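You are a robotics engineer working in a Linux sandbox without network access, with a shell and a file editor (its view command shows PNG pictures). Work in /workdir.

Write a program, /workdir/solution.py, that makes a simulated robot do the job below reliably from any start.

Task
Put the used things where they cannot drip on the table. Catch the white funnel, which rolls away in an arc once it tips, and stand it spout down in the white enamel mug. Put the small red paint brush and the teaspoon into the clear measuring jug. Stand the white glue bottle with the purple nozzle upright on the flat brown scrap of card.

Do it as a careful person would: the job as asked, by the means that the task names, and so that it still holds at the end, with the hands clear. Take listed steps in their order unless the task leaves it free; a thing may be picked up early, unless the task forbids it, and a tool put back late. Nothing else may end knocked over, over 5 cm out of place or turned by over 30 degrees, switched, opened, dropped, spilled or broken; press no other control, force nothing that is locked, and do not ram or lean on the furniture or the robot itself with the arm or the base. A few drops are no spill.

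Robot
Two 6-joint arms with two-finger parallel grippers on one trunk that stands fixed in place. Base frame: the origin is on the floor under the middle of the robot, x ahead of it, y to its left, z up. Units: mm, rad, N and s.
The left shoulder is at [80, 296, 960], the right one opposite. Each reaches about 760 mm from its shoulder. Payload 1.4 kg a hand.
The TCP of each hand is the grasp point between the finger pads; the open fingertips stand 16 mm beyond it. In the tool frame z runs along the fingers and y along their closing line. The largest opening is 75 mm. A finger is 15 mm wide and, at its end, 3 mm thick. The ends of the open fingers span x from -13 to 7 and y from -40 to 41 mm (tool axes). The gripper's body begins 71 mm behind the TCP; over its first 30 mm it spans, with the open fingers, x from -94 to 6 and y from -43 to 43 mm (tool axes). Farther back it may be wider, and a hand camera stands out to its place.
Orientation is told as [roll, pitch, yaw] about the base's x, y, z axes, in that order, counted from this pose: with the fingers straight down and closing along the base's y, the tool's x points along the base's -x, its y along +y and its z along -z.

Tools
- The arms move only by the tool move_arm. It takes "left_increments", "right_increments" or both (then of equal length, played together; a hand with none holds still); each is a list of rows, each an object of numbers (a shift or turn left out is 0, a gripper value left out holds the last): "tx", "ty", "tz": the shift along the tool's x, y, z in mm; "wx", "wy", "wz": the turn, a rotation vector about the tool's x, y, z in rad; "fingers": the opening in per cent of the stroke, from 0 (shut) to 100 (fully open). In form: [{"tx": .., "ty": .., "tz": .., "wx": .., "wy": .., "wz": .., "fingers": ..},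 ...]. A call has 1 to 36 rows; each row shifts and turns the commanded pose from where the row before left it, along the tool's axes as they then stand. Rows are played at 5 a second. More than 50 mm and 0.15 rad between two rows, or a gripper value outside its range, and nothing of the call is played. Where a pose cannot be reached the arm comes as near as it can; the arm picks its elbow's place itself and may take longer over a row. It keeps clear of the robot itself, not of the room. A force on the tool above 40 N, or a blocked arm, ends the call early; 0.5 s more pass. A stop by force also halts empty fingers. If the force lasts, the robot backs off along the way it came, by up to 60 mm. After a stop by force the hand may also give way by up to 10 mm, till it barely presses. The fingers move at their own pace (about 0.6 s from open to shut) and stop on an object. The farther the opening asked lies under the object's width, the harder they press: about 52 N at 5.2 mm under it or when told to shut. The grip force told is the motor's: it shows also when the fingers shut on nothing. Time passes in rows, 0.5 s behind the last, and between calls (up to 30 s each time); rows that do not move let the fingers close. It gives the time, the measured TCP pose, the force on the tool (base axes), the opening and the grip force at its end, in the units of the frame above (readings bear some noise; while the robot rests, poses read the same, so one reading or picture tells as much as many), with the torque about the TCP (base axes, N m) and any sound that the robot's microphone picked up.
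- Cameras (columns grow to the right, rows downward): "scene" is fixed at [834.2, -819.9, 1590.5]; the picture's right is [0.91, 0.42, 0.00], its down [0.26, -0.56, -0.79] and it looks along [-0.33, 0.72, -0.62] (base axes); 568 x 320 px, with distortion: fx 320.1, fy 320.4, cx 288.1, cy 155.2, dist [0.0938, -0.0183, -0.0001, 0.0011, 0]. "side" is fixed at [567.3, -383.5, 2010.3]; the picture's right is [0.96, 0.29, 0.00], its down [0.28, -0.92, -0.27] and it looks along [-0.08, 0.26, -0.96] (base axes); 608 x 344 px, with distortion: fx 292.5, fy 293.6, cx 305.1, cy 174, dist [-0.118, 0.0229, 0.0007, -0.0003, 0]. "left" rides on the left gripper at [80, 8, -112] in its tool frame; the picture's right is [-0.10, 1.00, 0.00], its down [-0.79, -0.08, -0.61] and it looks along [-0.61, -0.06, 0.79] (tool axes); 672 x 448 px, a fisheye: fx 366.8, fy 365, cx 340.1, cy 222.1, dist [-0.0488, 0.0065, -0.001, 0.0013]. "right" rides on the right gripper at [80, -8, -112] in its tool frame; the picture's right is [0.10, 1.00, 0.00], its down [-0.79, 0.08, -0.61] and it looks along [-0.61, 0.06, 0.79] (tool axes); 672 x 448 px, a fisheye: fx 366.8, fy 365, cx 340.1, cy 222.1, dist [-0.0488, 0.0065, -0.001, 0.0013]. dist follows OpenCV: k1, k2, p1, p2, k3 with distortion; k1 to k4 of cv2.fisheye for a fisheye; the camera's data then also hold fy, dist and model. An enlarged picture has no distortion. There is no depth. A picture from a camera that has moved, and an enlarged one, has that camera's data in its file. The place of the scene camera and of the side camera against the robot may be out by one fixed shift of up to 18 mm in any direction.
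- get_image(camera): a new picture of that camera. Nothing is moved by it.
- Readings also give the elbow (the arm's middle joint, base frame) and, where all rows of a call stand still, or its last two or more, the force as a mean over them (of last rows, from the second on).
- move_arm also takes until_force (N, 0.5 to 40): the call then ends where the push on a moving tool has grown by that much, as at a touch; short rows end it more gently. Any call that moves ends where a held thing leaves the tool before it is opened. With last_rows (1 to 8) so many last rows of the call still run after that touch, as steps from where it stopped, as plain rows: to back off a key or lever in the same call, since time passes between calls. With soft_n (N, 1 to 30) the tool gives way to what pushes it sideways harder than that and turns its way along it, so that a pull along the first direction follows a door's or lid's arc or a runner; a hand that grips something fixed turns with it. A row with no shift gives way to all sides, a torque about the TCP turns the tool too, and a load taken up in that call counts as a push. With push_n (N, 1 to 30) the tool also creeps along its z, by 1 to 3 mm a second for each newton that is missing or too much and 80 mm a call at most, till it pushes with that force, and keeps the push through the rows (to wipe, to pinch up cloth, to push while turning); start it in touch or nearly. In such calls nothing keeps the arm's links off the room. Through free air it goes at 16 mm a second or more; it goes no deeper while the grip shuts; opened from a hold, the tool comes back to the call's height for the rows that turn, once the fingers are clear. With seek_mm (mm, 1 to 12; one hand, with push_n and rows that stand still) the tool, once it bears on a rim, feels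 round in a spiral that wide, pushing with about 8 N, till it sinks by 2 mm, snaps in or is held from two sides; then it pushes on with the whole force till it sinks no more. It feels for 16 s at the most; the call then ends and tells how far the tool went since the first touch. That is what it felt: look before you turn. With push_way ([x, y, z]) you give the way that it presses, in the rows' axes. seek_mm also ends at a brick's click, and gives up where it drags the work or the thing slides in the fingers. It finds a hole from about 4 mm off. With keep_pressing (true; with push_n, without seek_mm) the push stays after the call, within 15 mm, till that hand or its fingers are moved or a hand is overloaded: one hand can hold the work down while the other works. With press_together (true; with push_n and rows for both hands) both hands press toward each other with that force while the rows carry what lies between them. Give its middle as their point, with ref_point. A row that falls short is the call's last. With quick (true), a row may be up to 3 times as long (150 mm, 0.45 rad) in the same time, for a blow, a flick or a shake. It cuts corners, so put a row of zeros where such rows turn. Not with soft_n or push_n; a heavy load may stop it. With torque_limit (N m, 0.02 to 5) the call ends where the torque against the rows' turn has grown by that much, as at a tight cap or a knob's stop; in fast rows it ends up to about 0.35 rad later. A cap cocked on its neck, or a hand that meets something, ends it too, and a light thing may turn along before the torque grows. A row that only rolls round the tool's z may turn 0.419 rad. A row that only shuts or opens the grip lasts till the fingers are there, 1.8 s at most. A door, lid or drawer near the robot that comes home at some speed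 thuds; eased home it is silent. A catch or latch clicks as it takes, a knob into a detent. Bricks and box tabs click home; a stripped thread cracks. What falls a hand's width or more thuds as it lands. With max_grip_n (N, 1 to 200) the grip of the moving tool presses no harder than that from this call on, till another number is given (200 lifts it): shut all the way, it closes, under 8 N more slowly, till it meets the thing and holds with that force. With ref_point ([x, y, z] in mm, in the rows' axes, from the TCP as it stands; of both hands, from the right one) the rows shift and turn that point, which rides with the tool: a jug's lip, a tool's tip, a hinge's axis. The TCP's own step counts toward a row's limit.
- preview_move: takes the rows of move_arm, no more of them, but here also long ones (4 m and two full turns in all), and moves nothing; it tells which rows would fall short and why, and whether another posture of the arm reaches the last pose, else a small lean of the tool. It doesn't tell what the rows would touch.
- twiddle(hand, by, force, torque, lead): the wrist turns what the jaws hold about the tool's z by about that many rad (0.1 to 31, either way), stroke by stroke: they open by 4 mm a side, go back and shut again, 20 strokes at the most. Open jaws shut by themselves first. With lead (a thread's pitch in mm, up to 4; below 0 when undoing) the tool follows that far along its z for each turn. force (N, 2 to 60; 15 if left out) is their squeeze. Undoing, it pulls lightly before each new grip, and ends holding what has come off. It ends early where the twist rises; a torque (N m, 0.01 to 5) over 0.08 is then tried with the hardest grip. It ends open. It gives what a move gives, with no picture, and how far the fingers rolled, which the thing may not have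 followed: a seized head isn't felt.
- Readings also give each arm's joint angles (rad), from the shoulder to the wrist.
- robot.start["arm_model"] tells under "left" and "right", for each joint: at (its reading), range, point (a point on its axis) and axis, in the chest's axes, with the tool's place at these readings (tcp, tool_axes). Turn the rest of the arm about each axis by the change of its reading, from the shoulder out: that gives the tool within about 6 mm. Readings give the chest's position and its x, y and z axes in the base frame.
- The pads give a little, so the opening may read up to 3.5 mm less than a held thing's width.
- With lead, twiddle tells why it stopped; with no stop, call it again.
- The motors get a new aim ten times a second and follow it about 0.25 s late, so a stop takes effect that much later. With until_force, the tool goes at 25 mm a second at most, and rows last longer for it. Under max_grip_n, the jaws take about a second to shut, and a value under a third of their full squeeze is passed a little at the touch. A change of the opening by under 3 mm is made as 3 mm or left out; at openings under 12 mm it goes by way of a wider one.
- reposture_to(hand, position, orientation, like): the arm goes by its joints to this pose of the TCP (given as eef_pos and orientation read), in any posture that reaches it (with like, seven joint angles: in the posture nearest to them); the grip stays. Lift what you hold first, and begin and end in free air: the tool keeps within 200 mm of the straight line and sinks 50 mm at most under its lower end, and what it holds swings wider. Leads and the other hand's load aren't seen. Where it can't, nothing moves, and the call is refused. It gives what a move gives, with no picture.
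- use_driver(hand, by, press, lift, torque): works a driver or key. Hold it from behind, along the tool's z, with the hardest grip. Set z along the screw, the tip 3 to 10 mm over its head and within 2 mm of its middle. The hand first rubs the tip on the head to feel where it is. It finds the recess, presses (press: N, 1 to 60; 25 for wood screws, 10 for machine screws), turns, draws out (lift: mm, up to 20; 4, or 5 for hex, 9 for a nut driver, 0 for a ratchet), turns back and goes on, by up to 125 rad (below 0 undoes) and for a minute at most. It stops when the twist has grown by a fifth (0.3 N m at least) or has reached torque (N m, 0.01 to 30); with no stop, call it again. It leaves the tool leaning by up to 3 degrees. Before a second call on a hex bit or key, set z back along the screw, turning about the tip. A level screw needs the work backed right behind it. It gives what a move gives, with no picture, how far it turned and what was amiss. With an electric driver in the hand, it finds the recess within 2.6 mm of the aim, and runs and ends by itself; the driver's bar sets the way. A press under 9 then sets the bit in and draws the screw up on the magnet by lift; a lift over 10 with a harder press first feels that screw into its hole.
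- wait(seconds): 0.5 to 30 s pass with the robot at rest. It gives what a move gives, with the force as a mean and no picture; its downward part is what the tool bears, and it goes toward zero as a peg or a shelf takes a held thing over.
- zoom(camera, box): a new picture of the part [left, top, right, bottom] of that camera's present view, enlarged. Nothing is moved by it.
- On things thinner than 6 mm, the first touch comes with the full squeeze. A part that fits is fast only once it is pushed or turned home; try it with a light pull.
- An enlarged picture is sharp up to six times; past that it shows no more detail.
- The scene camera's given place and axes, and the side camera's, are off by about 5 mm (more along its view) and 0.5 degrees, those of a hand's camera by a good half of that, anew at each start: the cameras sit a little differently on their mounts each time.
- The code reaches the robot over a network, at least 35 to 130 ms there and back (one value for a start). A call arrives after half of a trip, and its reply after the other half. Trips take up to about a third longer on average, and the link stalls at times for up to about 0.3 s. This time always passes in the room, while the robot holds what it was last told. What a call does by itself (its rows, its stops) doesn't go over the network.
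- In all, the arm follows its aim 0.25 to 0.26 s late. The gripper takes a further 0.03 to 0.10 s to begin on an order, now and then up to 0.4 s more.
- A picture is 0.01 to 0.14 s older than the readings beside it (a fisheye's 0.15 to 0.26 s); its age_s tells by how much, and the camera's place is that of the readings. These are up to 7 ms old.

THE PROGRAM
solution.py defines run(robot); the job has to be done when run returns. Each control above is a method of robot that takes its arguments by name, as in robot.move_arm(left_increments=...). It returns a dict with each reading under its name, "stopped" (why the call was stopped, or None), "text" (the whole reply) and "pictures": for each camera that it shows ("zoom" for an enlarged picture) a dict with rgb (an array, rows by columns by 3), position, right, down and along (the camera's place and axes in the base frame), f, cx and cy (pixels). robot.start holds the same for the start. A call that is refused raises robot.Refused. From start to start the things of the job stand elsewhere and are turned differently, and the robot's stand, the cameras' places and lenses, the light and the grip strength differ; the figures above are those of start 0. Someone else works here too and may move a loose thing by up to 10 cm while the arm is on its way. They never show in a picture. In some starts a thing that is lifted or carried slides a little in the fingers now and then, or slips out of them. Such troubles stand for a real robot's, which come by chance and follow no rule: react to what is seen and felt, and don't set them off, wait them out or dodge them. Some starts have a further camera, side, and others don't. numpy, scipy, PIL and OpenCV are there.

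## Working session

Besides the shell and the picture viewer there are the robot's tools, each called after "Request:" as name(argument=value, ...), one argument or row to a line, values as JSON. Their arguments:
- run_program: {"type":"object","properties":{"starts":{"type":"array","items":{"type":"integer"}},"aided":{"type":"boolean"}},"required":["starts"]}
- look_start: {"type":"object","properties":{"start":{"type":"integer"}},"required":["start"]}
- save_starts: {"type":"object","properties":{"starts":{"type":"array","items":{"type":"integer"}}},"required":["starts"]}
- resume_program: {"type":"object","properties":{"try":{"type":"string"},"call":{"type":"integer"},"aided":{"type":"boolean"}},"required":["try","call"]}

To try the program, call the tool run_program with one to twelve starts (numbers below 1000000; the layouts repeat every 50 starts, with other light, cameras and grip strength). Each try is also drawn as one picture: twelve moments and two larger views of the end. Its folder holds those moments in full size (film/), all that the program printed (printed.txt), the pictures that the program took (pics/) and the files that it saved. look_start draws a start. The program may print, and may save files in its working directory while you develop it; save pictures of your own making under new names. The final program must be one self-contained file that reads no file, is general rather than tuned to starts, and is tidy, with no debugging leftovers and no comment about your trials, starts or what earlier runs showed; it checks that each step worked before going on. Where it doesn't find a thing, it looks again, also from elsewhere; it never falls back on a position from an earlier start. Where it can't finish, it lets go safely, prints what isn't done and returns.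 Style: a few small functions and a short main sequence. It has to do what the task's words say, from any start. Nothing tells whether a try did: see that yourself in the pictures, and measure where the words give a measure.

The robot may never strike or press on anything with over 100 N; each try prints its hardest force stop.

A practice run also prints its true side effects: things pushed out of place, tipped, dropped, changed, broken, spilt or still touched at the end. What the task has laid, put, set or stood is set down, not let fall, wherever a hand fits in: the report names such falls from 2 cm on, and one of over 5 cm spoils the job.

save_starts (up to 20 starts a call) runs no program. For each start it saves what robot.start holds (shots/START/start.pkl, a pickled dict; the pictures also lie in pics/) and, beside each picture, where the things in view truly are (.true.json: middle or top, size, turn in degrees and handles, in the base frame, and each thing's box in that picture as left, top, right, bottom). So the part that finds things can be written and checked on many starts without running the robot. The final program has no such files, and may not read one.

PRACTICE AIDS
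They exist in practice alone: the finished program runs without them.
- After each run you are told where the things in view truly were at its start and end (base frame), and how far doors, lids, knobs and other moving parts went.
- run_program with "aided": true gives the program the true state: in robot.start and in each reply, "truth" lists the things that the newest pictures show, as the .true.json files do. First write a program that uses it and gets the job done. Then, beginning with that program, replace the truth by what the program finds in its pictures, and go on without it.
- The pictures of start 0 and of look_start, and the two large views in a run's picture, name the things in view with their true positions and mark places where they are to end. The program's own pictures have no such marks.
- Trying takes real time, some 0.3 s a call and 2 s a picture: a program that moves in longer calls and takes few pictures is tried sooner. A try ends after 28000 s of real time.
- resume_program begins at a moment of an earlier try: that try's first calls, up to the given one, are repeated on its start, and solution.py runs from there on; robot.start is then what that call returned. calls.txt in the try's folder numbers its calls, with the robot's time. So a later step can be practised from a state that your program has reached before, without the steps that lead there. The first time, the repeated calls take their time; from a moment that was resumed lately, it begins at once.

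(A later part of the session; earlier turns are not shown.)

Request:
run_program(
  starts=[0,2,4,9,11,12,24,25,30,33,38,44],
  aided=true,
)

```text
start 0: the program ran to its end; ended at 84 s after 50 calls; force stops 0; side effects: none; picture: runs/011_start0/film.png
truly, at the start (base frame, mm): funnel middle [595.0, -95.0, 942.0], turned -54.0 degrees; enamel mug middle [624.0, 219.0, 920.0], turned 32.0 degrees; paint brush middle [488.0, -423.0, 887.0], turned 99.0 degrees; measuring jug middle [689.0, -387.0, 952.0], turned -26.0 degrees; teaspoon middle [414.0, -131.0, 887.0], turned 118.0 degrees; glue bottle middle [436.0, 322.0, 967.0], turned -177.0 degrees; scrap card middle [729.0, 40.0, 881.0], turned -90.0 degrees; sanding block middle [480.0, -700.0, 895.0], turned -90.0 degrees
truly, at the end (base frame, mm): funnel middle [595.0, -95.0, 942.0], turned -54.0 degrees; enamel mug middle [624.0, 219.0, 920.0], turned 32.0 degrees; paint brush middle [488.0, -423.0, 887.0], turned 99.0 degrees; measuring jug middle [689.0, -387.0, 952.0], turned -26.0 degrees; teaspoon middle [414.0, -131.0, 887.0], turned 118.0 degrees; glue bottle middle [436.0, 322.0, 967.0], turned -177.0 degrees; scrap card middle [729.0, 40.0, 881.0], turned -90.0 degrees
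truly, parts that move: cooler latch turns from 0 (shut) to 90 (open) degrees: -0 at the start, -0 to -0 on the way, -0 at the end; tool case clasp turns from 0 (shut) to 75 (open) degrees: 0 at the start, 0 to 0 on the way, 0 at the end; plain end carrying handle turns from 0 (shut) to 168 (open) degrees: -0 at the start, -0 to -0 on the way, -0 at the end; tool case lid turns from 0 (shut) to 105 (open) degrees: -0 at the start, -0 to -0 on the way, -0 at the end
12

start 2: the program ran to its end; ended at 79 s after 55 calls; force stops 0; side effects: none; picture: runs/011_start2/film.png
truly, at the start (base frame, mm): funnel middle [576.0, 155.0, 942.0], turned 42.0 degrees; enamel mug middle [620.0, 360.0, 920.0], turned -123.0 degrees; paint brush middle [454.0, -297.0, 887.0], turned 56.0 degrees; measuring jug middle [712.0, -221.0, 952.0], turned 140.0 degrees; teaspoon middle [580.0, -37.0, 887.0], turned 21.0 degrees; glue bottle middle [491.0, 332.0, 967.0], turned -26.0 degrees; scrap card middle [729.0, 140.0, 881.0], turned -90.0 degrees; sanding block middle [480.0, -600.0, 895.0], turned -90.0 degrees
truly, at the end (base frame, mm): funnel middle [576.0, 155.0, 942.0], turned 42.0 degrees; enamel mug middle [620.0, 360.0, 920.0], turned -123.0 degrees; paint brush middle [454.0, -297.0, 887.0], turned 56.0 degrees; measuring jug middle [712.0, -221.0, 952.0], turned 140.0 degrees; teaspoon middle [580.0, -37.0, 887.0], turned 21.0 degrees; glue bottle middle [491.0, 332.0, 967.0], turned -26.0 degrees; scrap card middle [729.0, 140.0, 881.0], turned -90.0 degrees; sanding block middle [480.0, -600.0, 895.0], turned -90.0 degrees
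truly, parts that move: cooler latch turns from 0 (shut) to 90 (open) degrees: -0 at the start, -0 to -0 on the way, -0 at the end; tool case clasp turns from 0 (shut) to 75 (open) degrees: 0 at the start, 0 to 0 on the way, 0 at the end; plain end carrying handle turns from 0 (shut) to 168 (open) degrees: -0 at the start, -0 to -0 on the way, -0 at the end
17

start 4: the program ran to its end; ended at 82 s after 51 calls; force stops 0; side effects: none; picture: runs/011_start4/film.png
truly, at the start (base frame, mm): funnel middle [591.0, -31.0, 942.0], turned 19.0 degrees; enamel mug middle [629.0, 325.0, 920.0], turned 43.0 degrees; paint brush middle [480.0, -440.0, 887.0], turned -78.0 degrees; measuring jug middle [640.0, -401.0, 952.0], turned 45.0 degrees; teaspoon middle [429.0, -305.0, 887.0], turned -2.0 degrees; glue bottle middle [472.0, 314.0, 967.0], turned 179.0 degrees; scrap card middle [729.0, 40.0, 881.0], turned -90.0 degrees; sanding block middle [480.0, -700.0, 895.0], turned -90.0 degrees
truly, at the end (base frame, mm): funnel middle [591.0, -31.0, 942.0], turned 19.0 degrees; enamel mug middle [629.0, 325.0, 920.0], turned 43.0 degrees; paint brush middle [480.0, -440.0, 887.0], turned -78.0 degrees; measuring jug middle [640.0, -401.0, 952.0], turned 45.0 degrees; teaspoon middle [429.0, -305.0, 887.0], turned -2.0 degrees; glue bottle middle [472.0, 314.0, 967.0], turned 179.0 degrees; scrap card middle [729.0, 40.0, 881.0], turned -90.0 degrees
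truly, parts that move: cooler latch turns from 0 (shut) to 90 (open) degrees: -0 at the start, -0 to -0 on the way, -0 at the end; tool case clasp turns from 0 (shut) to 75 (open) degrees: 0 at the start, 0 to 0 on the way, 0 at the end; tool case lid turns from 0 (shut) to 105 (open) degrees: -0 at the start, -0 to -0 on the way, -0 at the end; plain end carrying handle turns from 0 (shut) to 168 (open) degrees: -0 at the start, -0 to -0 on the way, -0 at the end
13

start 9: the program ran to its end; ended at 83 s after 54 calls; force stops 0; side effects: none; picture: runs/011_start9/film.png
truly, at the start (base frame, mm): funnel middle [570.0, 71.0, 942.0], turned 9.0 degrees; enamel mug middle [580.0, 258.0, 920.0], turned 85.0 degrees; paint brush middle [447.0, -193.0, 887.0], turned -94.0 degrees; measuring jug middle [506.0, -362.0, 952.0], turned -5.0 degrees; teaspoon middle [575.0, -123.0, 887.0], turned -110.0 degrees; glue bottle middle [408.0, 179.0, 967.0], turned 110.0 degrees; scrap card middle [729.0, 140.0, 881.0], turned -90.0 degrees; sanding block middle [480.0, -600.0, 895.0], turned -90.0 degrees
truly, at the end (base frame, mm): funnel middle [570.0, 71.0, 942.0], turned 9.0 degrees; enamel mug middle [580.0, 258.0, 920.0], turned 85.0 degrees; paint brush middle [447.0, -193.0, 887.0], turned -94.0 degrees; measuring jug middle [506.0, -362.0, 952.0], turned -5.0 degrees; teaspoon middle [575.0, -123.0, 887.0], turned -110.0 degrees; glue bottle middle [408.0, 179.0, 967.0], turned 110.0 degrees; scrap card middle [729.0, 140.0, 881.0], turned -90.0 degrees; sanding block middle [480.0, -600.0, 895.0], turned -90.0 degrees
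truly, parts that move: cooler latch turns from 0 (shut) to 90 (open) degrees: -0 at the start, -0 to -0 on the way, -0 at the end; tool case clasp turns from 0 (shut) to 75 (open) degrees: 0 at the start, 0 to 0 on the way, 0 at the end; plain end carrying handle turns from 0 (shut) to 168 (open) degrees: -0 at the start, -0 to -0 on the way, -0 at the end
16

start 11: the program ran to its end; ended at 79 s after 54 calls; force stops 0; side effects: none; picture: runs/011_start11/film.png
truly, at the start (base frame, mm): funnel middle [587.0, 40.0, 942.0], turned 94.0 degrees; enamel mug middle [587.0, 210.0, 920.0], turned 65.0 degrees; paint brush middle [432.0, -305.0, 887.0], turned 100.0 degrees; measuring jug middle [599.0, -303.0, 952.0], turned -147.0 degrees; teaspoon middle [551.0, -71.0, 887.0], turned -8.0 degrees; glue bottle middle [477.0, 230.0, 967.0], turned -62.0 degrees; scrap card middle [729.0, 90.0, 881.0], turned -90.0 degrees; sanding block middle [480.0, -650.0, 895.0], turned -90.0 degrees
truly, at the end (base frame, mm): funnel middle [587.0, 40.0, 942.0], turned 94.0 degrees; enamel mug middle [587.0, 210.0, 920.0], turned 65.0 degrees; paint brush middle [432.0, -305.0, 887.0], turned 100.0 degrees; measuring jug middle [599.0, -303.0, 952.0], turned -147.0 degrees; teaspoon middle [551.0, -71.0, 887.0], turned -8.0 degrees; glue bottle middle [477.0, 230.0, 967.0], turned -62.0 degrees; scrap card middle [729.0, 90.0, 881.0], turned -90.0 degrees
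truly, parts that move: cooler latch turns from 0 (shut) to 90 (open) degrees: -0 at the start, -0 to -0 on the way, -0 at the end; tool case clasp turns from 0 (shut) to 75 (open) degrees: 0 at the start, 0 to 0 on the way, 0 at the end; plain end carrying handle turns from 0 (shut) to 168 (open) degrees: -0 at the start, -0 to -0 on the way, -0 at the end; tool case lid turns from 0 (shut) to 105 (open) degrees: -0 at the start, -0 to -0 on the way, -0 at the end
16

start 12: the program ran to its end; ended at 80 s after 52 calls; force stops 0; side effects: none; picture: runs/011_start12/film.png
truly, at the start (base frame, mm): funnel middle [527.0, -12.0, 942.0], turned -12.0 degrees; enamel mug middle [433.0, 241.0, 920.0], turned -140.0 degrees; paint brush middle [531.0, -194.0, 887.0], turned 107.0 degrees; measuring jug middle [652.0, -269.0, 952.0], turned -91.0 degrees; teaspoon middle [376.0, -20.0, 887.0], turned -107.0 degrees; glue bottle middle [364.0, 489.0, 967.0], turned 90.0 degrees; scrap card middle [679.0, 190.0, 881.0], turned -90.0 degrees; sanding block middle [430.0, -550.0, 895.0], turned -90.0 degrees; cotton rag middle [711.0, -500.0, 881.0], its own corners [[640.0, -400.0, 881.0], [627.0, -587.0, 882.0], [777.0, -592.0, 888.0], [787.0, -410.0, 883.0]], 95% lying open
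truly, at the end (base frame, mm): funnel middle [527.0, -12.0, 942.0], turned -12.0 degrees; enamel mug middle [433.0, 241.0, 920.0], turned -140.0 degrees; paint brush middle [531.0, -194.0, 887.0], turned 107.0 degrees; measuring jug middle [652.0, -269.0, 952.0], turned -91.0 degrees; teaspoon middle [376.0, -20.0, 887.0], turned -107.0 degrees; glue bottle middle [364.0, 489.0, 967.0], turned 90.0 degrees; scrap card middle [679.0, 190.0, 881.0], turned -90.0 degrees; sanding block middle [430.0, -550.0, 895.0], turned -90.0 degrees
truly, parts that move: cooler latch turns from 0 (shut) to 90 (open) degrees: -0 at the start, -0 to -0 on the way, -0 at the end; tool case clasp turns from 0 (shut) to 75 (open) degrees: 0 at the start, 0 to 0 on the way, 0 at the end
14

start 24: the program ran to its end; ended at 80 s after 50 calls; force stops 0; side effects: none; picture: runs/011_start24/film.png
truly, at the start (base frame, mm): funnel middle [534.0, 40.0, 942.0], turned -115.0 degrees; enamel mug middle [559.0, 310.0, 920.0], turned -58.0 degrees; paint brush middle [427.0, -250.0, 887.0], turned -3.0 degrees; measuring jug middle [527.0, -372.0, 952.0], turned 175.0 degrees; teaspoon middle [399.0, -81.0, 887.0], turned 103.0 degrees; glue bottle middle [352.0, 255.0, 967.0], turned 104.0 degrees; scrap card middle [679.0, 90.0, 881.0], turned -90.0 degrees; sanding block middle [430.0, -650.0, 895.0], turned -90.0 degrees
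truly, at the end (base frame, mm): funnel middle [534.0, 40.0, 942.0], turned -115.0 degrees; enamel mug middle [559.0, 310.0, 920.0], turned -58.0 degrees; paint brush middle [427.0, -250.0, 887.0], turned -3.0 degrees; measuring jug middle [527.0, -372.0, 952.0], turned 175.0 degrees; teaspoon middle [399.0, -81.0, 887.0], turned 103.0 degrees; glue bottle middle [352.0, 255.0, 967.0], turned 104.0 degrees; scrap card middle [679.0, 90.0, 881.0], turned -90.0 degrees; sanding block middle [430.0, -650.0, 895.0], turned -90.0 degrees
truly, parts that move: cooler latch turns from 0 (shut) to 90 (open) degrees: -0 at the start, -0 to -0 on the way, -0 at the end; tool case clasp turns from 0 (shut) to 75 (open) degrees: 0 at the start, 0 to 0 on the way, 0 at the end; tool case lid turns from 0 (shut) to 105 (open) degrees: -0 at the start, -0 to -0 on the way, -0 at the end; plain end carrying handle turns from 0 (shut) to 168 (open) degrees: -0 at the start, -0 to -0 on the way, -0 at the end
12

start 25: the program ran to its end; ended at 85 s after 54 calls; force stops 0; side effects: none; picture: runs/011_start25/film.png
truly, at the start (base frame, mm): funnel middle [563.0, 21.0, 942.0], turned -143.0 degrees; enamel mug middle [562.0, 295.0, 920.0], turned -22.0 degrees; paint brush middle [382.0, -282.0, 887.0], turned 92.0 degrees; measuring jug middle [574.0, -224.0, 952.0], turned -20.0 degrees; teaspoon middle [431.0, 39.0, 887.0], turned 95.0 degrees; glue bottle middle [407.0, 441.0, 967.0], turned -27.0 degrees; scrap card middle [679.0, 190.0, 881.0], turned -90.0 degrees; sanding block middle [430.0, -550.0, 895.0], turned -90.0 degrees; cotton rag middle [711.0, -500.0, 881.0], its own corners [[640.0, -400.0, 881.0], [627.0, -587.0, 882.0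], [777.0, -592.0, 888.0], [787.0, -410.0, 883.0]], 95% lying open
truly, at the end (base frame, mm): funnel middle [563.0, 21.0, 942.0], turned -143.0 degrees; enamel mug middle [562.0, 295.0, 920.0], turned -22.0 degrees; paint brush middle [382.0, -282.0, 887.0], turned 92.0 degrees; measuring jug middle [574.0, -224.0, 952.0], turned -20.0 degrees; teaspoon middle [431.0, 39.0, 887.0], turned 95.0 degrees; glue bottle middle [407.0, 441.0, 967.0], turned -27.0 degrees; scrap card middle [679.0, 190.0, 881.0], turned -90.0 degrees; sanding block middle [430.0, -550.0, 895.0], turned -90.0 degrees
truly, parts that move: cooler latch turns from 0 (shut) to 90 (open) degrees: -0 at the start, -0 to -0 on the way, -0 at the end; tool case clasp turns from 0 (shut) to 75 (open) degrees: 0 at the start, 0 to 0 on the way, 0 at the end
16

start 30: the program ran to its end; ended at 81 s after 52 calls; force stops 0; side effects: none; picture: runs/011_start30/film.png
truly, at the start (base frame, mm): funnel middle [550.0, 81.0, 942.0], turned 68.0 degrees; enamel mug middle [529.0, 282.0, 920.0], turned 109.0 degrees; paint brush middle [413.0, -246.0, 887.0], turned 0.0 degrees; measuring jug middle [658.0, -225.0, 952.0], turned -69.0 degrees; teaspoon middle [395.0, -43.0, 887.0], turned -111.0 degrees; glue bottle middle [401.0, 229.0, 967.0], turned -162.0 degrees; scrap card middle [679.0, 140.0, 881.0], turned -90.0 degrees; sanding block middle [430.0, -600.0, 895.0], turned -90.0 degrees
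truly, at the end (base frame, mm): funnel middle [550.0, 81.0, 942.0], turned 68.0 degrees; enamel mug middle [529.0, 282.0, 920.0], turned 109.0 degrees; paint brush middle [413.0, -246.0, 887.0], turned 0.0 degrees; measuring jug middle [658.0, -225.0, 952.0], turned -69.0 degrees; teaspoon middle [395.0, -43.0, 887.0], turned -111.0 degrees; glue bottle middle [401.0, 229.0, 967.0], turned -162.0 degrees; scrap card middle [679.0, 140.0, 881.0], turned -90.0 degrees; sanding block middle [430.0, -600.0, 895.0], turned -90.0 degrees
truly, parts that move: cooler latch turns from 0 (shut) to 90 (open) degrees: -0 at the start, -0 to -0 on the way, -0 at the end; tool case clasp turns from 0 (shut) to 75 (open) degrees: 0 at the start, 0 to 0 on the way, 0 at the end; plain end carrying handle turns from 0 (shut) to 168 (open) degrees: -0 at the start, -0 to -0 on the way, -0 at the end; tool case lid turns from 0 (shut) to 105 (open) degrees: -0 at the start, -0 to -0 on the way, -0 at the end
14

start 33: the program ran to its end; ended at 82 s after 60 calls; force stops 0; side effects: none; picture: runs/011_start33/film.png
truly, at the start (base frame, mm): funnel middle [558.0, -81.0, 942.0], turned 164.0 degrees; enamel mug middle [570.0, 307.0, 920.0], turned -158.0 degrees; paint brush middle [371.0, -464.0, 887.0], turned 76.0 degrees; measuring jug middle [588.0, -315.0, 952.0], turned 126.0 degrees; teaspoon middle [359.0, -107.0, 887.0], turned 77.0 degrees; glue bottle middle [424.0, 312.0, 967.0], turned 160.0 degrees; scrap card middle [679.0, 90.0, 881.0], turned -90.0 degrees; sanding block middle [430.0, -650.0, 895.0], turned -90.0 degrees
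truly, at the end (base frame, mm): funnel middle [558.0, -81.0, 942.0], turned 164.0 degrees; enamel mug middle [570.0, 307.0, 920.0], turned -158.0 degrees; paint brush middle [371.0, -464.0, 887.0], turned 76.0 degrees; measuring jug middle [588.0, -315.0, 952.0], turned 126.0 degrees; teaspoon middle [359.0, -107.0, 887.0], turned 77.0 degrees; glue bottle middle [424.0, 312.0, 967.0], turned 160.0 degrees; scrap card middle [679.0, 90.0, 881.0], turned -90.0 degrees; sanding block middle [430.0, -650.0, 895.0], turned -90.0 degrees
truly, parts that move: cooler latch turns from 0 (shut) to 90 (open) degrees: -0 at the start, -0 to -0 on the way, -0 at the end; tool case clasp turns from 0 (shut) to 75 (open) degrees: 0 at the start, 0 to 0 on the way, 0 at the end; tool case lid turns from 0 (shut) to 105 (open) degrees: -0 at the start, -0 to -0 on the way, -0 at the end; plain end carrying handle turns from 0 (shut) to 168 (open) degrees: -0 at the start, -0 to -0 on the way, -0 at the end
22

start 38: the program ran to its end; ended at 80 s after 47 calls; force stops 0; side effects: none; picture: runs/011_start38/film.png
truly, at the start (base frame, mm): funnel middle [576.0, 60.0, 942.0], turned -137.0 degrees; enamel mug middle [567.0, 325.0, 920.0], turned -2.0 degrees; paint brush middle [431.0, -246.0, 887.0], turned -66.0 degrees; measuring jug middle [705.0, -151.0, 952.0], turned 89.0 degrees; teaspoon middle [437.0, -72.0, 887.0], turned -73.0 degrees; glue bottle middle [451.0, 462.0, 967.0], turned -129.0 degrees; scrap card middle [729.0, 190.0, 881.0], turned -90.0 degrees; sanding block middle [480.0, -550.0, 895.0], turned -90.0 degrees
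truly, at the end (base frame, mm): funnel middle [576.0, 60.0, 942.0], turned -137.0 degrees; enamel mug middle [567.0, 325.0, 920.0], turned -2.0 degrees; paint brush middle [431.0, -246.0, 887.0], turned -66.0 degrees; measuring jug middle [705.0, -151.0, 952.0], turned 89.0 degrees; teaspoon middle [437.0, -72.0, 887.0], turned -73.0 degrees; glue bottle middle [451.0, 462.0, 967.0], turned -129.0 degrees; scrap card middle [729.0, 190.0, 881.0], turned -90.0 degrees; sanding block middle [480.0, -550.0, 895.0], turned -90.0 degrees
truly, parts that move: cooler latch turns from 0 (shut) to 90 (open) degrees: -0 at the start, -0 to -0 on the way, -0 at the end; tool case clasp turns from 0 (shut) to 75 (open) degrees: 0 at the start, 0 to 0 on the way, 0 at the end
9

start 44: the program ran to its end; ended at 80 s after 53 calls; force stops 0; side effects: none; picture: runs/011_start44/film.png
truly, at the start (base frame, mm): funnel middle [569.0, -155.0, 942.0], turned -1.0 degrees; enamel mug middle [621.0, 258.0, 920.0], turned -178.0 degrees; paint brush middle [412.0, -384.0, 887.0], turned -99.0 degrees; measuring jug middle [529.0, -444.0, 952.0], turned 91.0 degrees; teaspoon middle [408.0, -163.0, 887.0], turned 71.0 degrees; glue bottle middle [433.0, 141.0, 967.0], turned 15.0 degrees; scrap card middle [729.0, 40.0, 881.0], turned -90.0 degrees; sanding block middle [480.0, -700.0, 895.0], turned -90.0 degrees
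truly, at the end (base frame, mm): funnel middle [569.0, -155.0, 942.0], turned -1.0 degrees; enamel mug middle [621.0, 258.0, 920.0], turned -178.0 degrees; paint brush middle [412.0, -384.0, 887.0], turned -99.0 degrees; measuring jug middle [529.0, -444.0, 952.0], turned 91.0 degrees; teaspoon middle [408.0, -163.0, 887.0], turned 71.0 degrees; glue bottle middle [433.0, 141.0, 967.0], turned 15.0 degrees; scrap card middle [729.0, 40.0, 881.0], turned -90.0 degrees
truly, parts that move: cooler latch turns from 0 (shut) to 90 (open) degrees: -0 at the start, -0 to -0 on the way, -0 at the end; tool case clasp turns from 0 (shut) to 75 (open) degrees: 0 at the start, 0 to 0 on the way, 0 at the end; tool case lid turns from 0 (shut) to 105 (open) degrees: -0 at the start, -0 to -0 on the way, -0 at the end; plain end carrying handle turns from 0 (shut) to 168 (open) degrees: -0 at the start, -0 to -0 on the way, -0 at the end
15
```

```bash
cd /workdir && ls -la . src dev && cat src/a_base.py src/b_views.py
```

```text
.:
total 60
drwxr-xr-x  8 agent agent  4096 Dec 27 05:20 .
drwxr-xr-x 22 root  root   4096 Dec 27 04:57 ..
drwxr-xr-x  3 agent agent  4096 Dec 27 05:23 dev
drwxr-xr-x  2 agent agent  4096 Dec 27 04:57 pics
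drwxr-xr-x 23 agent agent  4096 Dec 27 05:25 runs
drwxr-xr-x 62 agent agent  4096 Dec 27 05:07 shots
-rw-r--r--  1 agent agent 25279 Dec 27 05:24 solution.py
drwxr-xr-x  2 agent agent  4096 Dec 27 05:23 src
drwxr-xr-x  3 agent agent  4096 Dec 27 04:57 start0

dev:
total 36
drwxr-xr-x 3 agent agent 4096 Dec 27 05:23 .
drwxr-xr-x 8 agent agent 4096 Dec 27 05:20 ..
drwxr-xr-x 2 agent agent 4096 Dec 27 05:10 __pycache__
-rw-r--r-- 1 agent agent 1721 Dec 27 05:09 cam.py
-rw-r--r-- 1 agent agent 2691 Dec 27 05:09 kin.py
-rw-r--r-- 1 agent agent  265 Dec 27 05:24 main_survey.py
-rw-r--r-- 1 agent agent 2984 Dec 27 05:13 reg.py
-rw-r--r-- 1 agent agent  448 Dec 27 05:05 sheet.py
-rw-r--r-- 1 agent agent  855 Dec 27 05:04 summ.py

src:
total 44
drwxr-xr-x 2 agent agent 4096 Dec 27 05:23 .
drwxr-xr-x 8 agent agent 4096 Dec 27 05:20 ..
-rw-r--r-- 1 agent agent 5175 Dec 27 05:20 a_base.py
-rw-r--r-- 1 agent agent 8746 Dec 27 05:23 b_views.py
-rw-r--r-- 1 agent agent 5662 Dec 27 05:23 d_motion.py
-rw-r--r-- 1 agent agent 5431 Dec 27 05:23 e_cell.py
"""Funnel into the mug, brush and teaspoon into the jug, glue bottle onto the card.

The wood grain of the table serves as a map on which the cameras and the arms'
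joint offsets are calibrated. Things are found by matching their shapes in all
views, and every grip, path and release is planned clear of what was seen.
Poses are 4 x 4 matrices in the base frame; lengths are mm, angles rad.
"""
import cv2
import numpy as np
from scipy.optimize import least_squares
from scipy.spatial import cKDTree
from scipy.spatial.transform import Rotation

TABLE = 880.0
AREA = (280, 900, -720, 640)  # x and y limits of the part of the table that is mapped
SIDE = {"left": 1, "right": -1}
RNG = np.random.default_rng(0)


class Trouble(Exception):
    """A step did not go as planned."""


# ---------------------------------------------------------------- poses

def vec(*parts):
    return np.stack(np.broadcast_arrays(*parts), -1).astype(float)


def norm(v):
    return np.linalg.norm(v, axis=-1)


def shift(x=0.0, y=0.0, z=0.0):
    p = vec(x, y, z)
    pose = np.tile(np.eye(4), p.shape[:-1] + (1, 1))
    pose[..., :3, 3] = p
    return pose


def turn(axis, angle):
    i, j = {"x": (1, 2), "y": (2, 0), "z": (0, 1)}[axis]
    pose = shift(np.zeros(np.shape(angle)))
    pose[..., i, i] = pose[..., j, j] = np.cos(angle)
    pose[..., j, i], pose[..., i, j] = np.sin(angle), -np.sin(angle)
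    return pose


def inv(pose):
    return np.linalg.inv(pose)


def apply(pose, points):
    return points @ np.swapaxes(pose[..., :3, :3], -1, -2) + pose[..., None, :3, 3]


def from_six(six):
    """Pose from a shift and a rotation vector."""
    six = np.asarray(six, float)
    pose = shift(six[..., 0], six[..., 1], six[..., 2])
    pose[..., :3, :3] = Rotation.from_rotvec(six[..., 3:]).as_matrix()
    return pose


def to_six(pose):
    return np.concatenate([pose[..., :3, 3], Rotation.from_matrix(pose[..., :3, :3]).as_rotvec()], -1)


def on_table(x, y, yaw=0.0):
    return shift(x, y, TABLE) @ turn("z", yaw)


# ---------------------------------------------------------------- kinematics

DOWN = turn("y", np.pi)
UPPER_ARM, FOREARM, CRANK = 264.0, 252.2, 0.2402
JOINT_LOW = np.array([-2.0, -1.53, CRANK + 0.1, -1.53, -1.53, -2.05])
JOINT_HIGH = np.array([2.0, 2.05, 3.05, 1.53, 1.53, 2.05])


def links(hand, q):
    """Frames of shoulder, elbow, forearm end, wrist and tool."""
    q = np.moveaxis(q, -1, 0)
    shoulder = shift(60, 300 * SIDE[hand], 960) @ turn("z", q[0]) @ shift(20) @ turn("y", q[1])
    elbow = shoulder @ shift(z=UPPER_ARM) @ turn("y", q[2] - CRANK)
    forearm = elbow @ shift(z=FOREARM) @ turn("y", q[3] + CRANK)
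    wrist = forearm @ shift(z=74) @ turn("x", -q[4])
    return shoulder, elbow, forearm, wrist, wrist @ turn("z", q[5]) @ shift(44, 0, 166.5)


def forward(hand, q):
    return links(hand, q)[-1]


def inverse(hand, tool):
    """Joint angles for tool poses; out of reach, the elbow comes out straight."""
    x, y, z = np.moveaxis((tool @ shift(-44, 0, -166.5))[..., :3, 3] - [60, 300 * SIDE[hand], 960], -1, 0)
    yaw = np.arctan2(y, x)
    local = turn("z", -yaw) @ tool
    pitch = (np.arctan2(local[..., 0, 2], local[..., 2, 2]) + 1.2) % (2 * np.pi) - 1.2
    r, z = np.hypot(x, y) - 20 - 74 * np.sin(pitch), z - 74 * np.cos(pitch)
    bend = np.arccos(np.clip((r * r + z * z - UPPER_ARM ** 2 - FOREARM ** 2) / (2 * UPPER_ARM * FOREARM), -1, 1))
    lean = np.arctan2(r, z) - np.arctan2(FOREARM * np.sin(bend), UPPER_ARM + FOREARM * np.cos(bend))
    return vec(yaw, lean, bend + CRANK, pitch - lean - bend - CRANK,
               np.arcsin(np.clip(local[..., 1, 2], -1, 1)), np.arctan2(local[..., 1, 0], local[..., 1, 1]))


def joint_room(q):
    return np.minimum(q - JOINT_LOW, JOINT_HIGH - q).min(-1)


def read_pose(reply, hand):
    pose = shift(*reply[hand + "_eef_pos"])
    pose[:3, :3] = Rotation.from_euler("xyz", reply[hand + "_orientation"]).as_matrix()
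    return pose @ DOWN


def hand_balls(opening):
    """The gripper and its camera as balls (x, y, z, radius) in the tool frame."""
    rows = [(12, 4, (3, -5)), (1, 5, (2, -8, -18)), (-13, 7, (0, -16, -32)), (-29, 9, (-2, -20, -38, -55)),
            (-48, 11, (-4, -24, -44, -64, -84)), (-75, 11, (-4, -84))]
    fingers = [(x, side * (opening / 2 + r - 1.5), z, r) for z, r, xs in rows for x in xs for side in (-1, 1)]
    body = [(x, y, z, 19) for x in (-12, -44, -76) for y in (-26, 0, 26) for z in (-64, -88)]
    camera = [(x, 0, -120, 9) for x in (5, 20, 35, 50, 65)] + [(86, 0, -120, 23)]
    return np.array(fingers + body + camera + [(-44, 0, -115, 35)], float)


def arm_balls(hand, q, opening):
    """Centres and radii of balls that cover an arm, the hand's first."""
    parts = [[(0, 0, z, 50) for z in (0, 90, 180)],
             [(0, 0, 0, 55)] + [(x, 0, z, 44) for x, z in ((-45, 60), (-32, 125), (-16, 190))],
             [(0, 0, 0, 48), (-15, 0, 40, 42)], [(0, 0, 5, 40), (-50, 0, 0, 38)], hand_balls(opening)]
    parts, frames = [np.array(p, float) for p in parts[::-1]], links(hand, q)[::-1]
    return (np.concatenate([apply(f, p[:, :3]) for f, p in zip(frames, parts)], -2),
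            np.concatenate([p[:, 3] for p in parts]))


# ---------------------------------------------------------------- views

CELL = 1.5  # mm per pixel of a plan, which is a picture of a level plane: rows along x, columns along y
PLAN_SIZE = (int((AREA[3] - AREA[2]) / CELL), int((AREA[1] - AREA[0]) / CELL))
LINEAR = ((np.arange(256) / 255) ** 2.2).astype(np.float32)


def plan_to_base(z):
    return np.array([[0, CELL, AREA[0]], [CELL, 0, AREA[2]], [0, 0, z], [0, 0, 1]])


def cells_to_points(rows, columns, z):
    return vec(AREA[0] + rows * CELL, AREA[2] + columns * CELL, z)


def sample(image, u, v):
    return cv2.remap(image, u.astype(np.float32), v.astype(np.float32), cv2.INTER_LINEAR)


def blur(image, sigma):
    return cv2.GaussianBlur(image, (0, 0), sigma)


def disc(size):
    return cv2.getStructuringElement(cv2.MORPH_ELLIPSE, (int(size) | 1, int(size) | 1))


def picture_pose(picture):
    pose = shift(*picture["position"])
    pose[:3, :3] = Rotation.from_matrix(np.array([picture[k] for k in ("right", "down", "along")]).T).as_matrix()
    return pose


def lens_matrix(picture):
    return np.array([[picture["f"], 0, picture["cx"]], [0, picture.get("fy", picture["f"]), picture["cy"]], [0, 0, 1]])


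class View:
    """An undistorted picture, its camera's pose and a mask of the pixels that show the room."""

    def __init__(self, picture, camera, pose):
        self.camera, self.pose, self.cues = camera, pose, {}
        self.rgb, self.lens = picture["rgb"], lens_matrix(picture)
        self.open = np.ones(self.rgb.shape[:2], np.float32)
        if picture.get("model") == "fisheye":
            flat = np.array([[360.0, 0, 490], [0, 360, 310], [0, 0, 1]])
            maps = cv2.fisheye.initUndistortRectifyMap(self.lens, np.array(picture["dist"], float), np.eye(3),
                                                       flat, (980, 580), cv2.CV_32FC1)
            self.rgb = cv2.remap(self.rgb, *maps, cv2.INTER_LINEAR, borderMode=cv2.BORDER_REPLICATE)
            self.open, self.lens = cv2.remap(self.open, *maps, cv2.INTER_NEAREST), flat

    def matrix(self):
        return self.lens @ inv(self.pose)[:3]

    def project(self, points):
        """Pixels and depths of points."""
        matrix = self.matrix()
        p = points @ matrix[:, :3].T + matrix[:, 3]
        return p[..., :2] / np.maximum(p[..., 2:], 1.0), p[..., 2]

    def hide(self, centres, radii):
        """Mask out what a set of balls covers."""
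        for ring in centres[:, None] + radii[:, None, None] * BALL:
            pixels, depth = self.project(ring)
            if depth.min() > 10 and abs(pixels).max() < 1e4:
                cv2.fillConvexPoly(self.open, cv2.convexHull(pixels.astype(np.int32)), 0)

    def cue(self, function):
        if function not in self.cues:
            self.cues[function] = function(self).astype(np.float32)
        return self.cues[function]

    def plan(self, image, z=TABLE):
        """The image as it would lie in the plane at height z."""
        return cv2.warpPerspective(image, self.matrix() @ plan_to_base(z), PLAN_SIZE,
                                   flags=cv2.INTER_LINEAR | cv2.WARP_INVERSE_MAP)

    def weight(self, z=TABLE):
        """How well each cell of that plane is seen: 0 where hidden or seen too flat."""
        x, y, height = self.pose[:3, 3] - [AREA[0], AREA[2], z]
        dx = np.arange(PLAN_SIZE[1], dtype=np.float32)[:, None] * CELL - np.float32(x)
        dy = np.arange(PLAN_SIZE[0], dtype=np.float32) * CELL - np.float32(y)
        steep = height / np.sqrt(dx * dx + dy * dy + height * height)
        ahead = dx * self.pose[0, 2] + dy * self.pose[1, 2] > height * self.pose[2, 2]
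        return (np.clip(3 * steep - 1.1, 0, 1) * ahead * (self.plan(self.open, z) > 0.99)).astype(np.float32)


def spiral(count):
    """Points spread evenly over the unit sphere."""
    z, angle = np.linspace(-1, 1, count), np.arange(count) * 2.39996
    return vec(np.sqrt(1 - z * z) * np.cos(angle), np.sqrt(1 - z * z) * np.sin(angle), z)


BALL = spiral(48)


# ---------------------------------------------------------------- calibration on the wood grain

def wood(view):
    r, g, b = np.moveaxis(view.rgb.astype(np.float32), -1, 0)
    return (r > 45) & (r < 252) & (r - b > 0.17 * r) & (g > 0.42 * r) & (g < 0.88 * r) & (g > 1.06 * b)


def warmth(view):
    """Log of red minus blue, which glare leaves unchanged."""
    return np.log(np.maximum(LINEAR[view.rgb[..., 0]] - LINEAR[view.rgb[..., 2]], 0.004))


def grain(view):
    """Coarse and fine grain of the bare table as a plan, and where it is seen."""
    seen = cv2.erode((view.plan(view.cue(wood)) > 0.9) * (view.weight() > 0.1).astype(np.float32), disc(3))
    tone = view.plan(view.cue(warmth))

    def mean(image, sigma):
        return blur(image * seen, sigma) / (blur(seen, sigma) + 1e-4)

    bands = [mean(tone, fine) - mean(tone, coarse) for fine, coarse in ((3.3, 13), (1, 4.6))]
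    return np.array([np.clip(b / np.sqrt(mean(b * b, 16) + 1e-4), -3, 3) * seen for b in bands]), seen


def grain_map(views):
    bands, seen = zip(*map(grain, views))
    return sum(bands) / np.maximum(sum(seen), 1)


def table_hits(pose, rays):
    rays = rays @ np.swapaxes(pose[..., :3, :3], -1, -2)
    return pose[..., None, :3, 3] + rays * ((TABLE - pose[..., 2, 3])[..., None] / rays[..., 2])[..., None]


def register(view, chart, doubt, tries=0):
    """Move the view's pose, about as far as doubt (mm, rad) allows, till its grain fits the chart."""
    bands, seen = grain(view)
    rows, columns = np.nonzero(seen)
    if len(rows) < 4000:
        return False
    rays = apply(inv(view.pose), cells_to_points(rows, columns, TABLE))
    odds = np.maximum(norm(rays), 250) ** -2.0
    pick = RNG.choice(len(rows), 3000, p=odds / odds.sum())
    rays, values, sigma = rays[pick], bands[:, rows[pick], columns[pick]], np.repeat(doubt, 3)

    def lookup(x, band, count):
        hits = table_hits(view.pose @ from_six(x), rays[:count])
        return sample(chart[band], (hits[..., 1] - AREA[2]) / CELL, (hits[..., 0] - AREA[0]) / CELL)

    def likeness(x, band, count):
        found, own = lookup(x, band, count), values[band, :count]
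        return found @ own / np.sqrt((own @ own) * ((found * found).sum(-1) + 0.1 * count))

    def polish(x, count):
        for band in (0,) * 6 + (1,) * 8:
            step = np.repeat([0.7, 0.7 / np.median(norm(rays))], 3) * (2 - band)
            found = lookup(np.vstack([x, x + np.diag(step), x - np.diag(step)]), band, count)
            slope, error = (found[1:7] - found[7:]) / (2 * step[:, None]), values[band, :count] - found[0]
            trust = slope * (found[0] != 0) / (1 + error ** 2) * (60 / count)
            x = x + 1.4 * np.linalg.solve(trust @ slope.T + np.diag(sigma ** -2), trust @ error - x / sigma ** 2)
        return x

    starts = np.vstack([np.zeros(6), RNG.normal(size=(tries, 6)) * sigma])
    starts = np.array([polish(x, 1000) for x in starts[np.argsort(-likeness(starts, 0, 800))[:5]]])
    x = polish(starts[likeness(starts, 1, 3000).argmax()], 3000)
    view.likeness = likeness(x[None], 1, 3000)[0]
    if view.likeness < 0.3 or abs(x / sigma).max() > 4:
        return False
    view.pose = view.pose @ from_six(x)
    return True


def recharted(pose, old, new):
    """A pose found on a chart drawn from camera pose old, if that camera really stands at new."""
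    marks = vec(pose[0, 3] + np.array([0, 100, 0]), pose[1, 3] + np.array([0, 0, 100]), TABLE)
    a, b, c = table_hits(new, apply(inv(old), marks))[:, :2] @ [1, 1j]
    change = ((b - a) - 1j * (c - a)) / 200
    return (shift(a.real, a.imag, TABLE + (pose[2, 3] - TABLE) * abs(change)) @ turn("z", np.angle(change))
            @ shift(*-pose[:3, 3]) @ pose)


def calibrate(arms, views, chart_camera, chart_doubt):
    """Fit joint offsets, camera mounts and the chart camera's pose to registered hand views."""
    sigma = np.array([0.012, 0.015, 0.02, 0.045, 0.045, 0.045, 3, 3, 3, 0.005, 0.005, 0.005] * 2
                     + list(np.repeat(chart_doubt, 3)))

    def unpack(x):
        x = x * sigma
        for arm, part in zip(arms.values(), (x[:12], x[12:24])):
            arm.offset, arm.mount = part[:6], arm.given_mount @ from_six(part[6:])
        return chart_camera @ from_six(x[24:])

    def misfit(x):
        camera, rows = unpack(x), []
        for view in views:
            arm = arms[view.camera]
            seen = recharted(view.pose, chart_camera, camera) @ inv(arm.mount)
            rows.append(to_six(inv(forward(arm.hand, view.joints + arm.offset)) @ seen) / np.repeat([1.6, 0.005], 3))
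        rows = np.ravel(rows)
        return np.r_[rows / (1 + rows ** 2 / 6) ** 0.25, x]

    return unpack(least_squares(misfit, np.zeros(len(sigma)), xtol=1e-3, ftol=1e-4).x)
```

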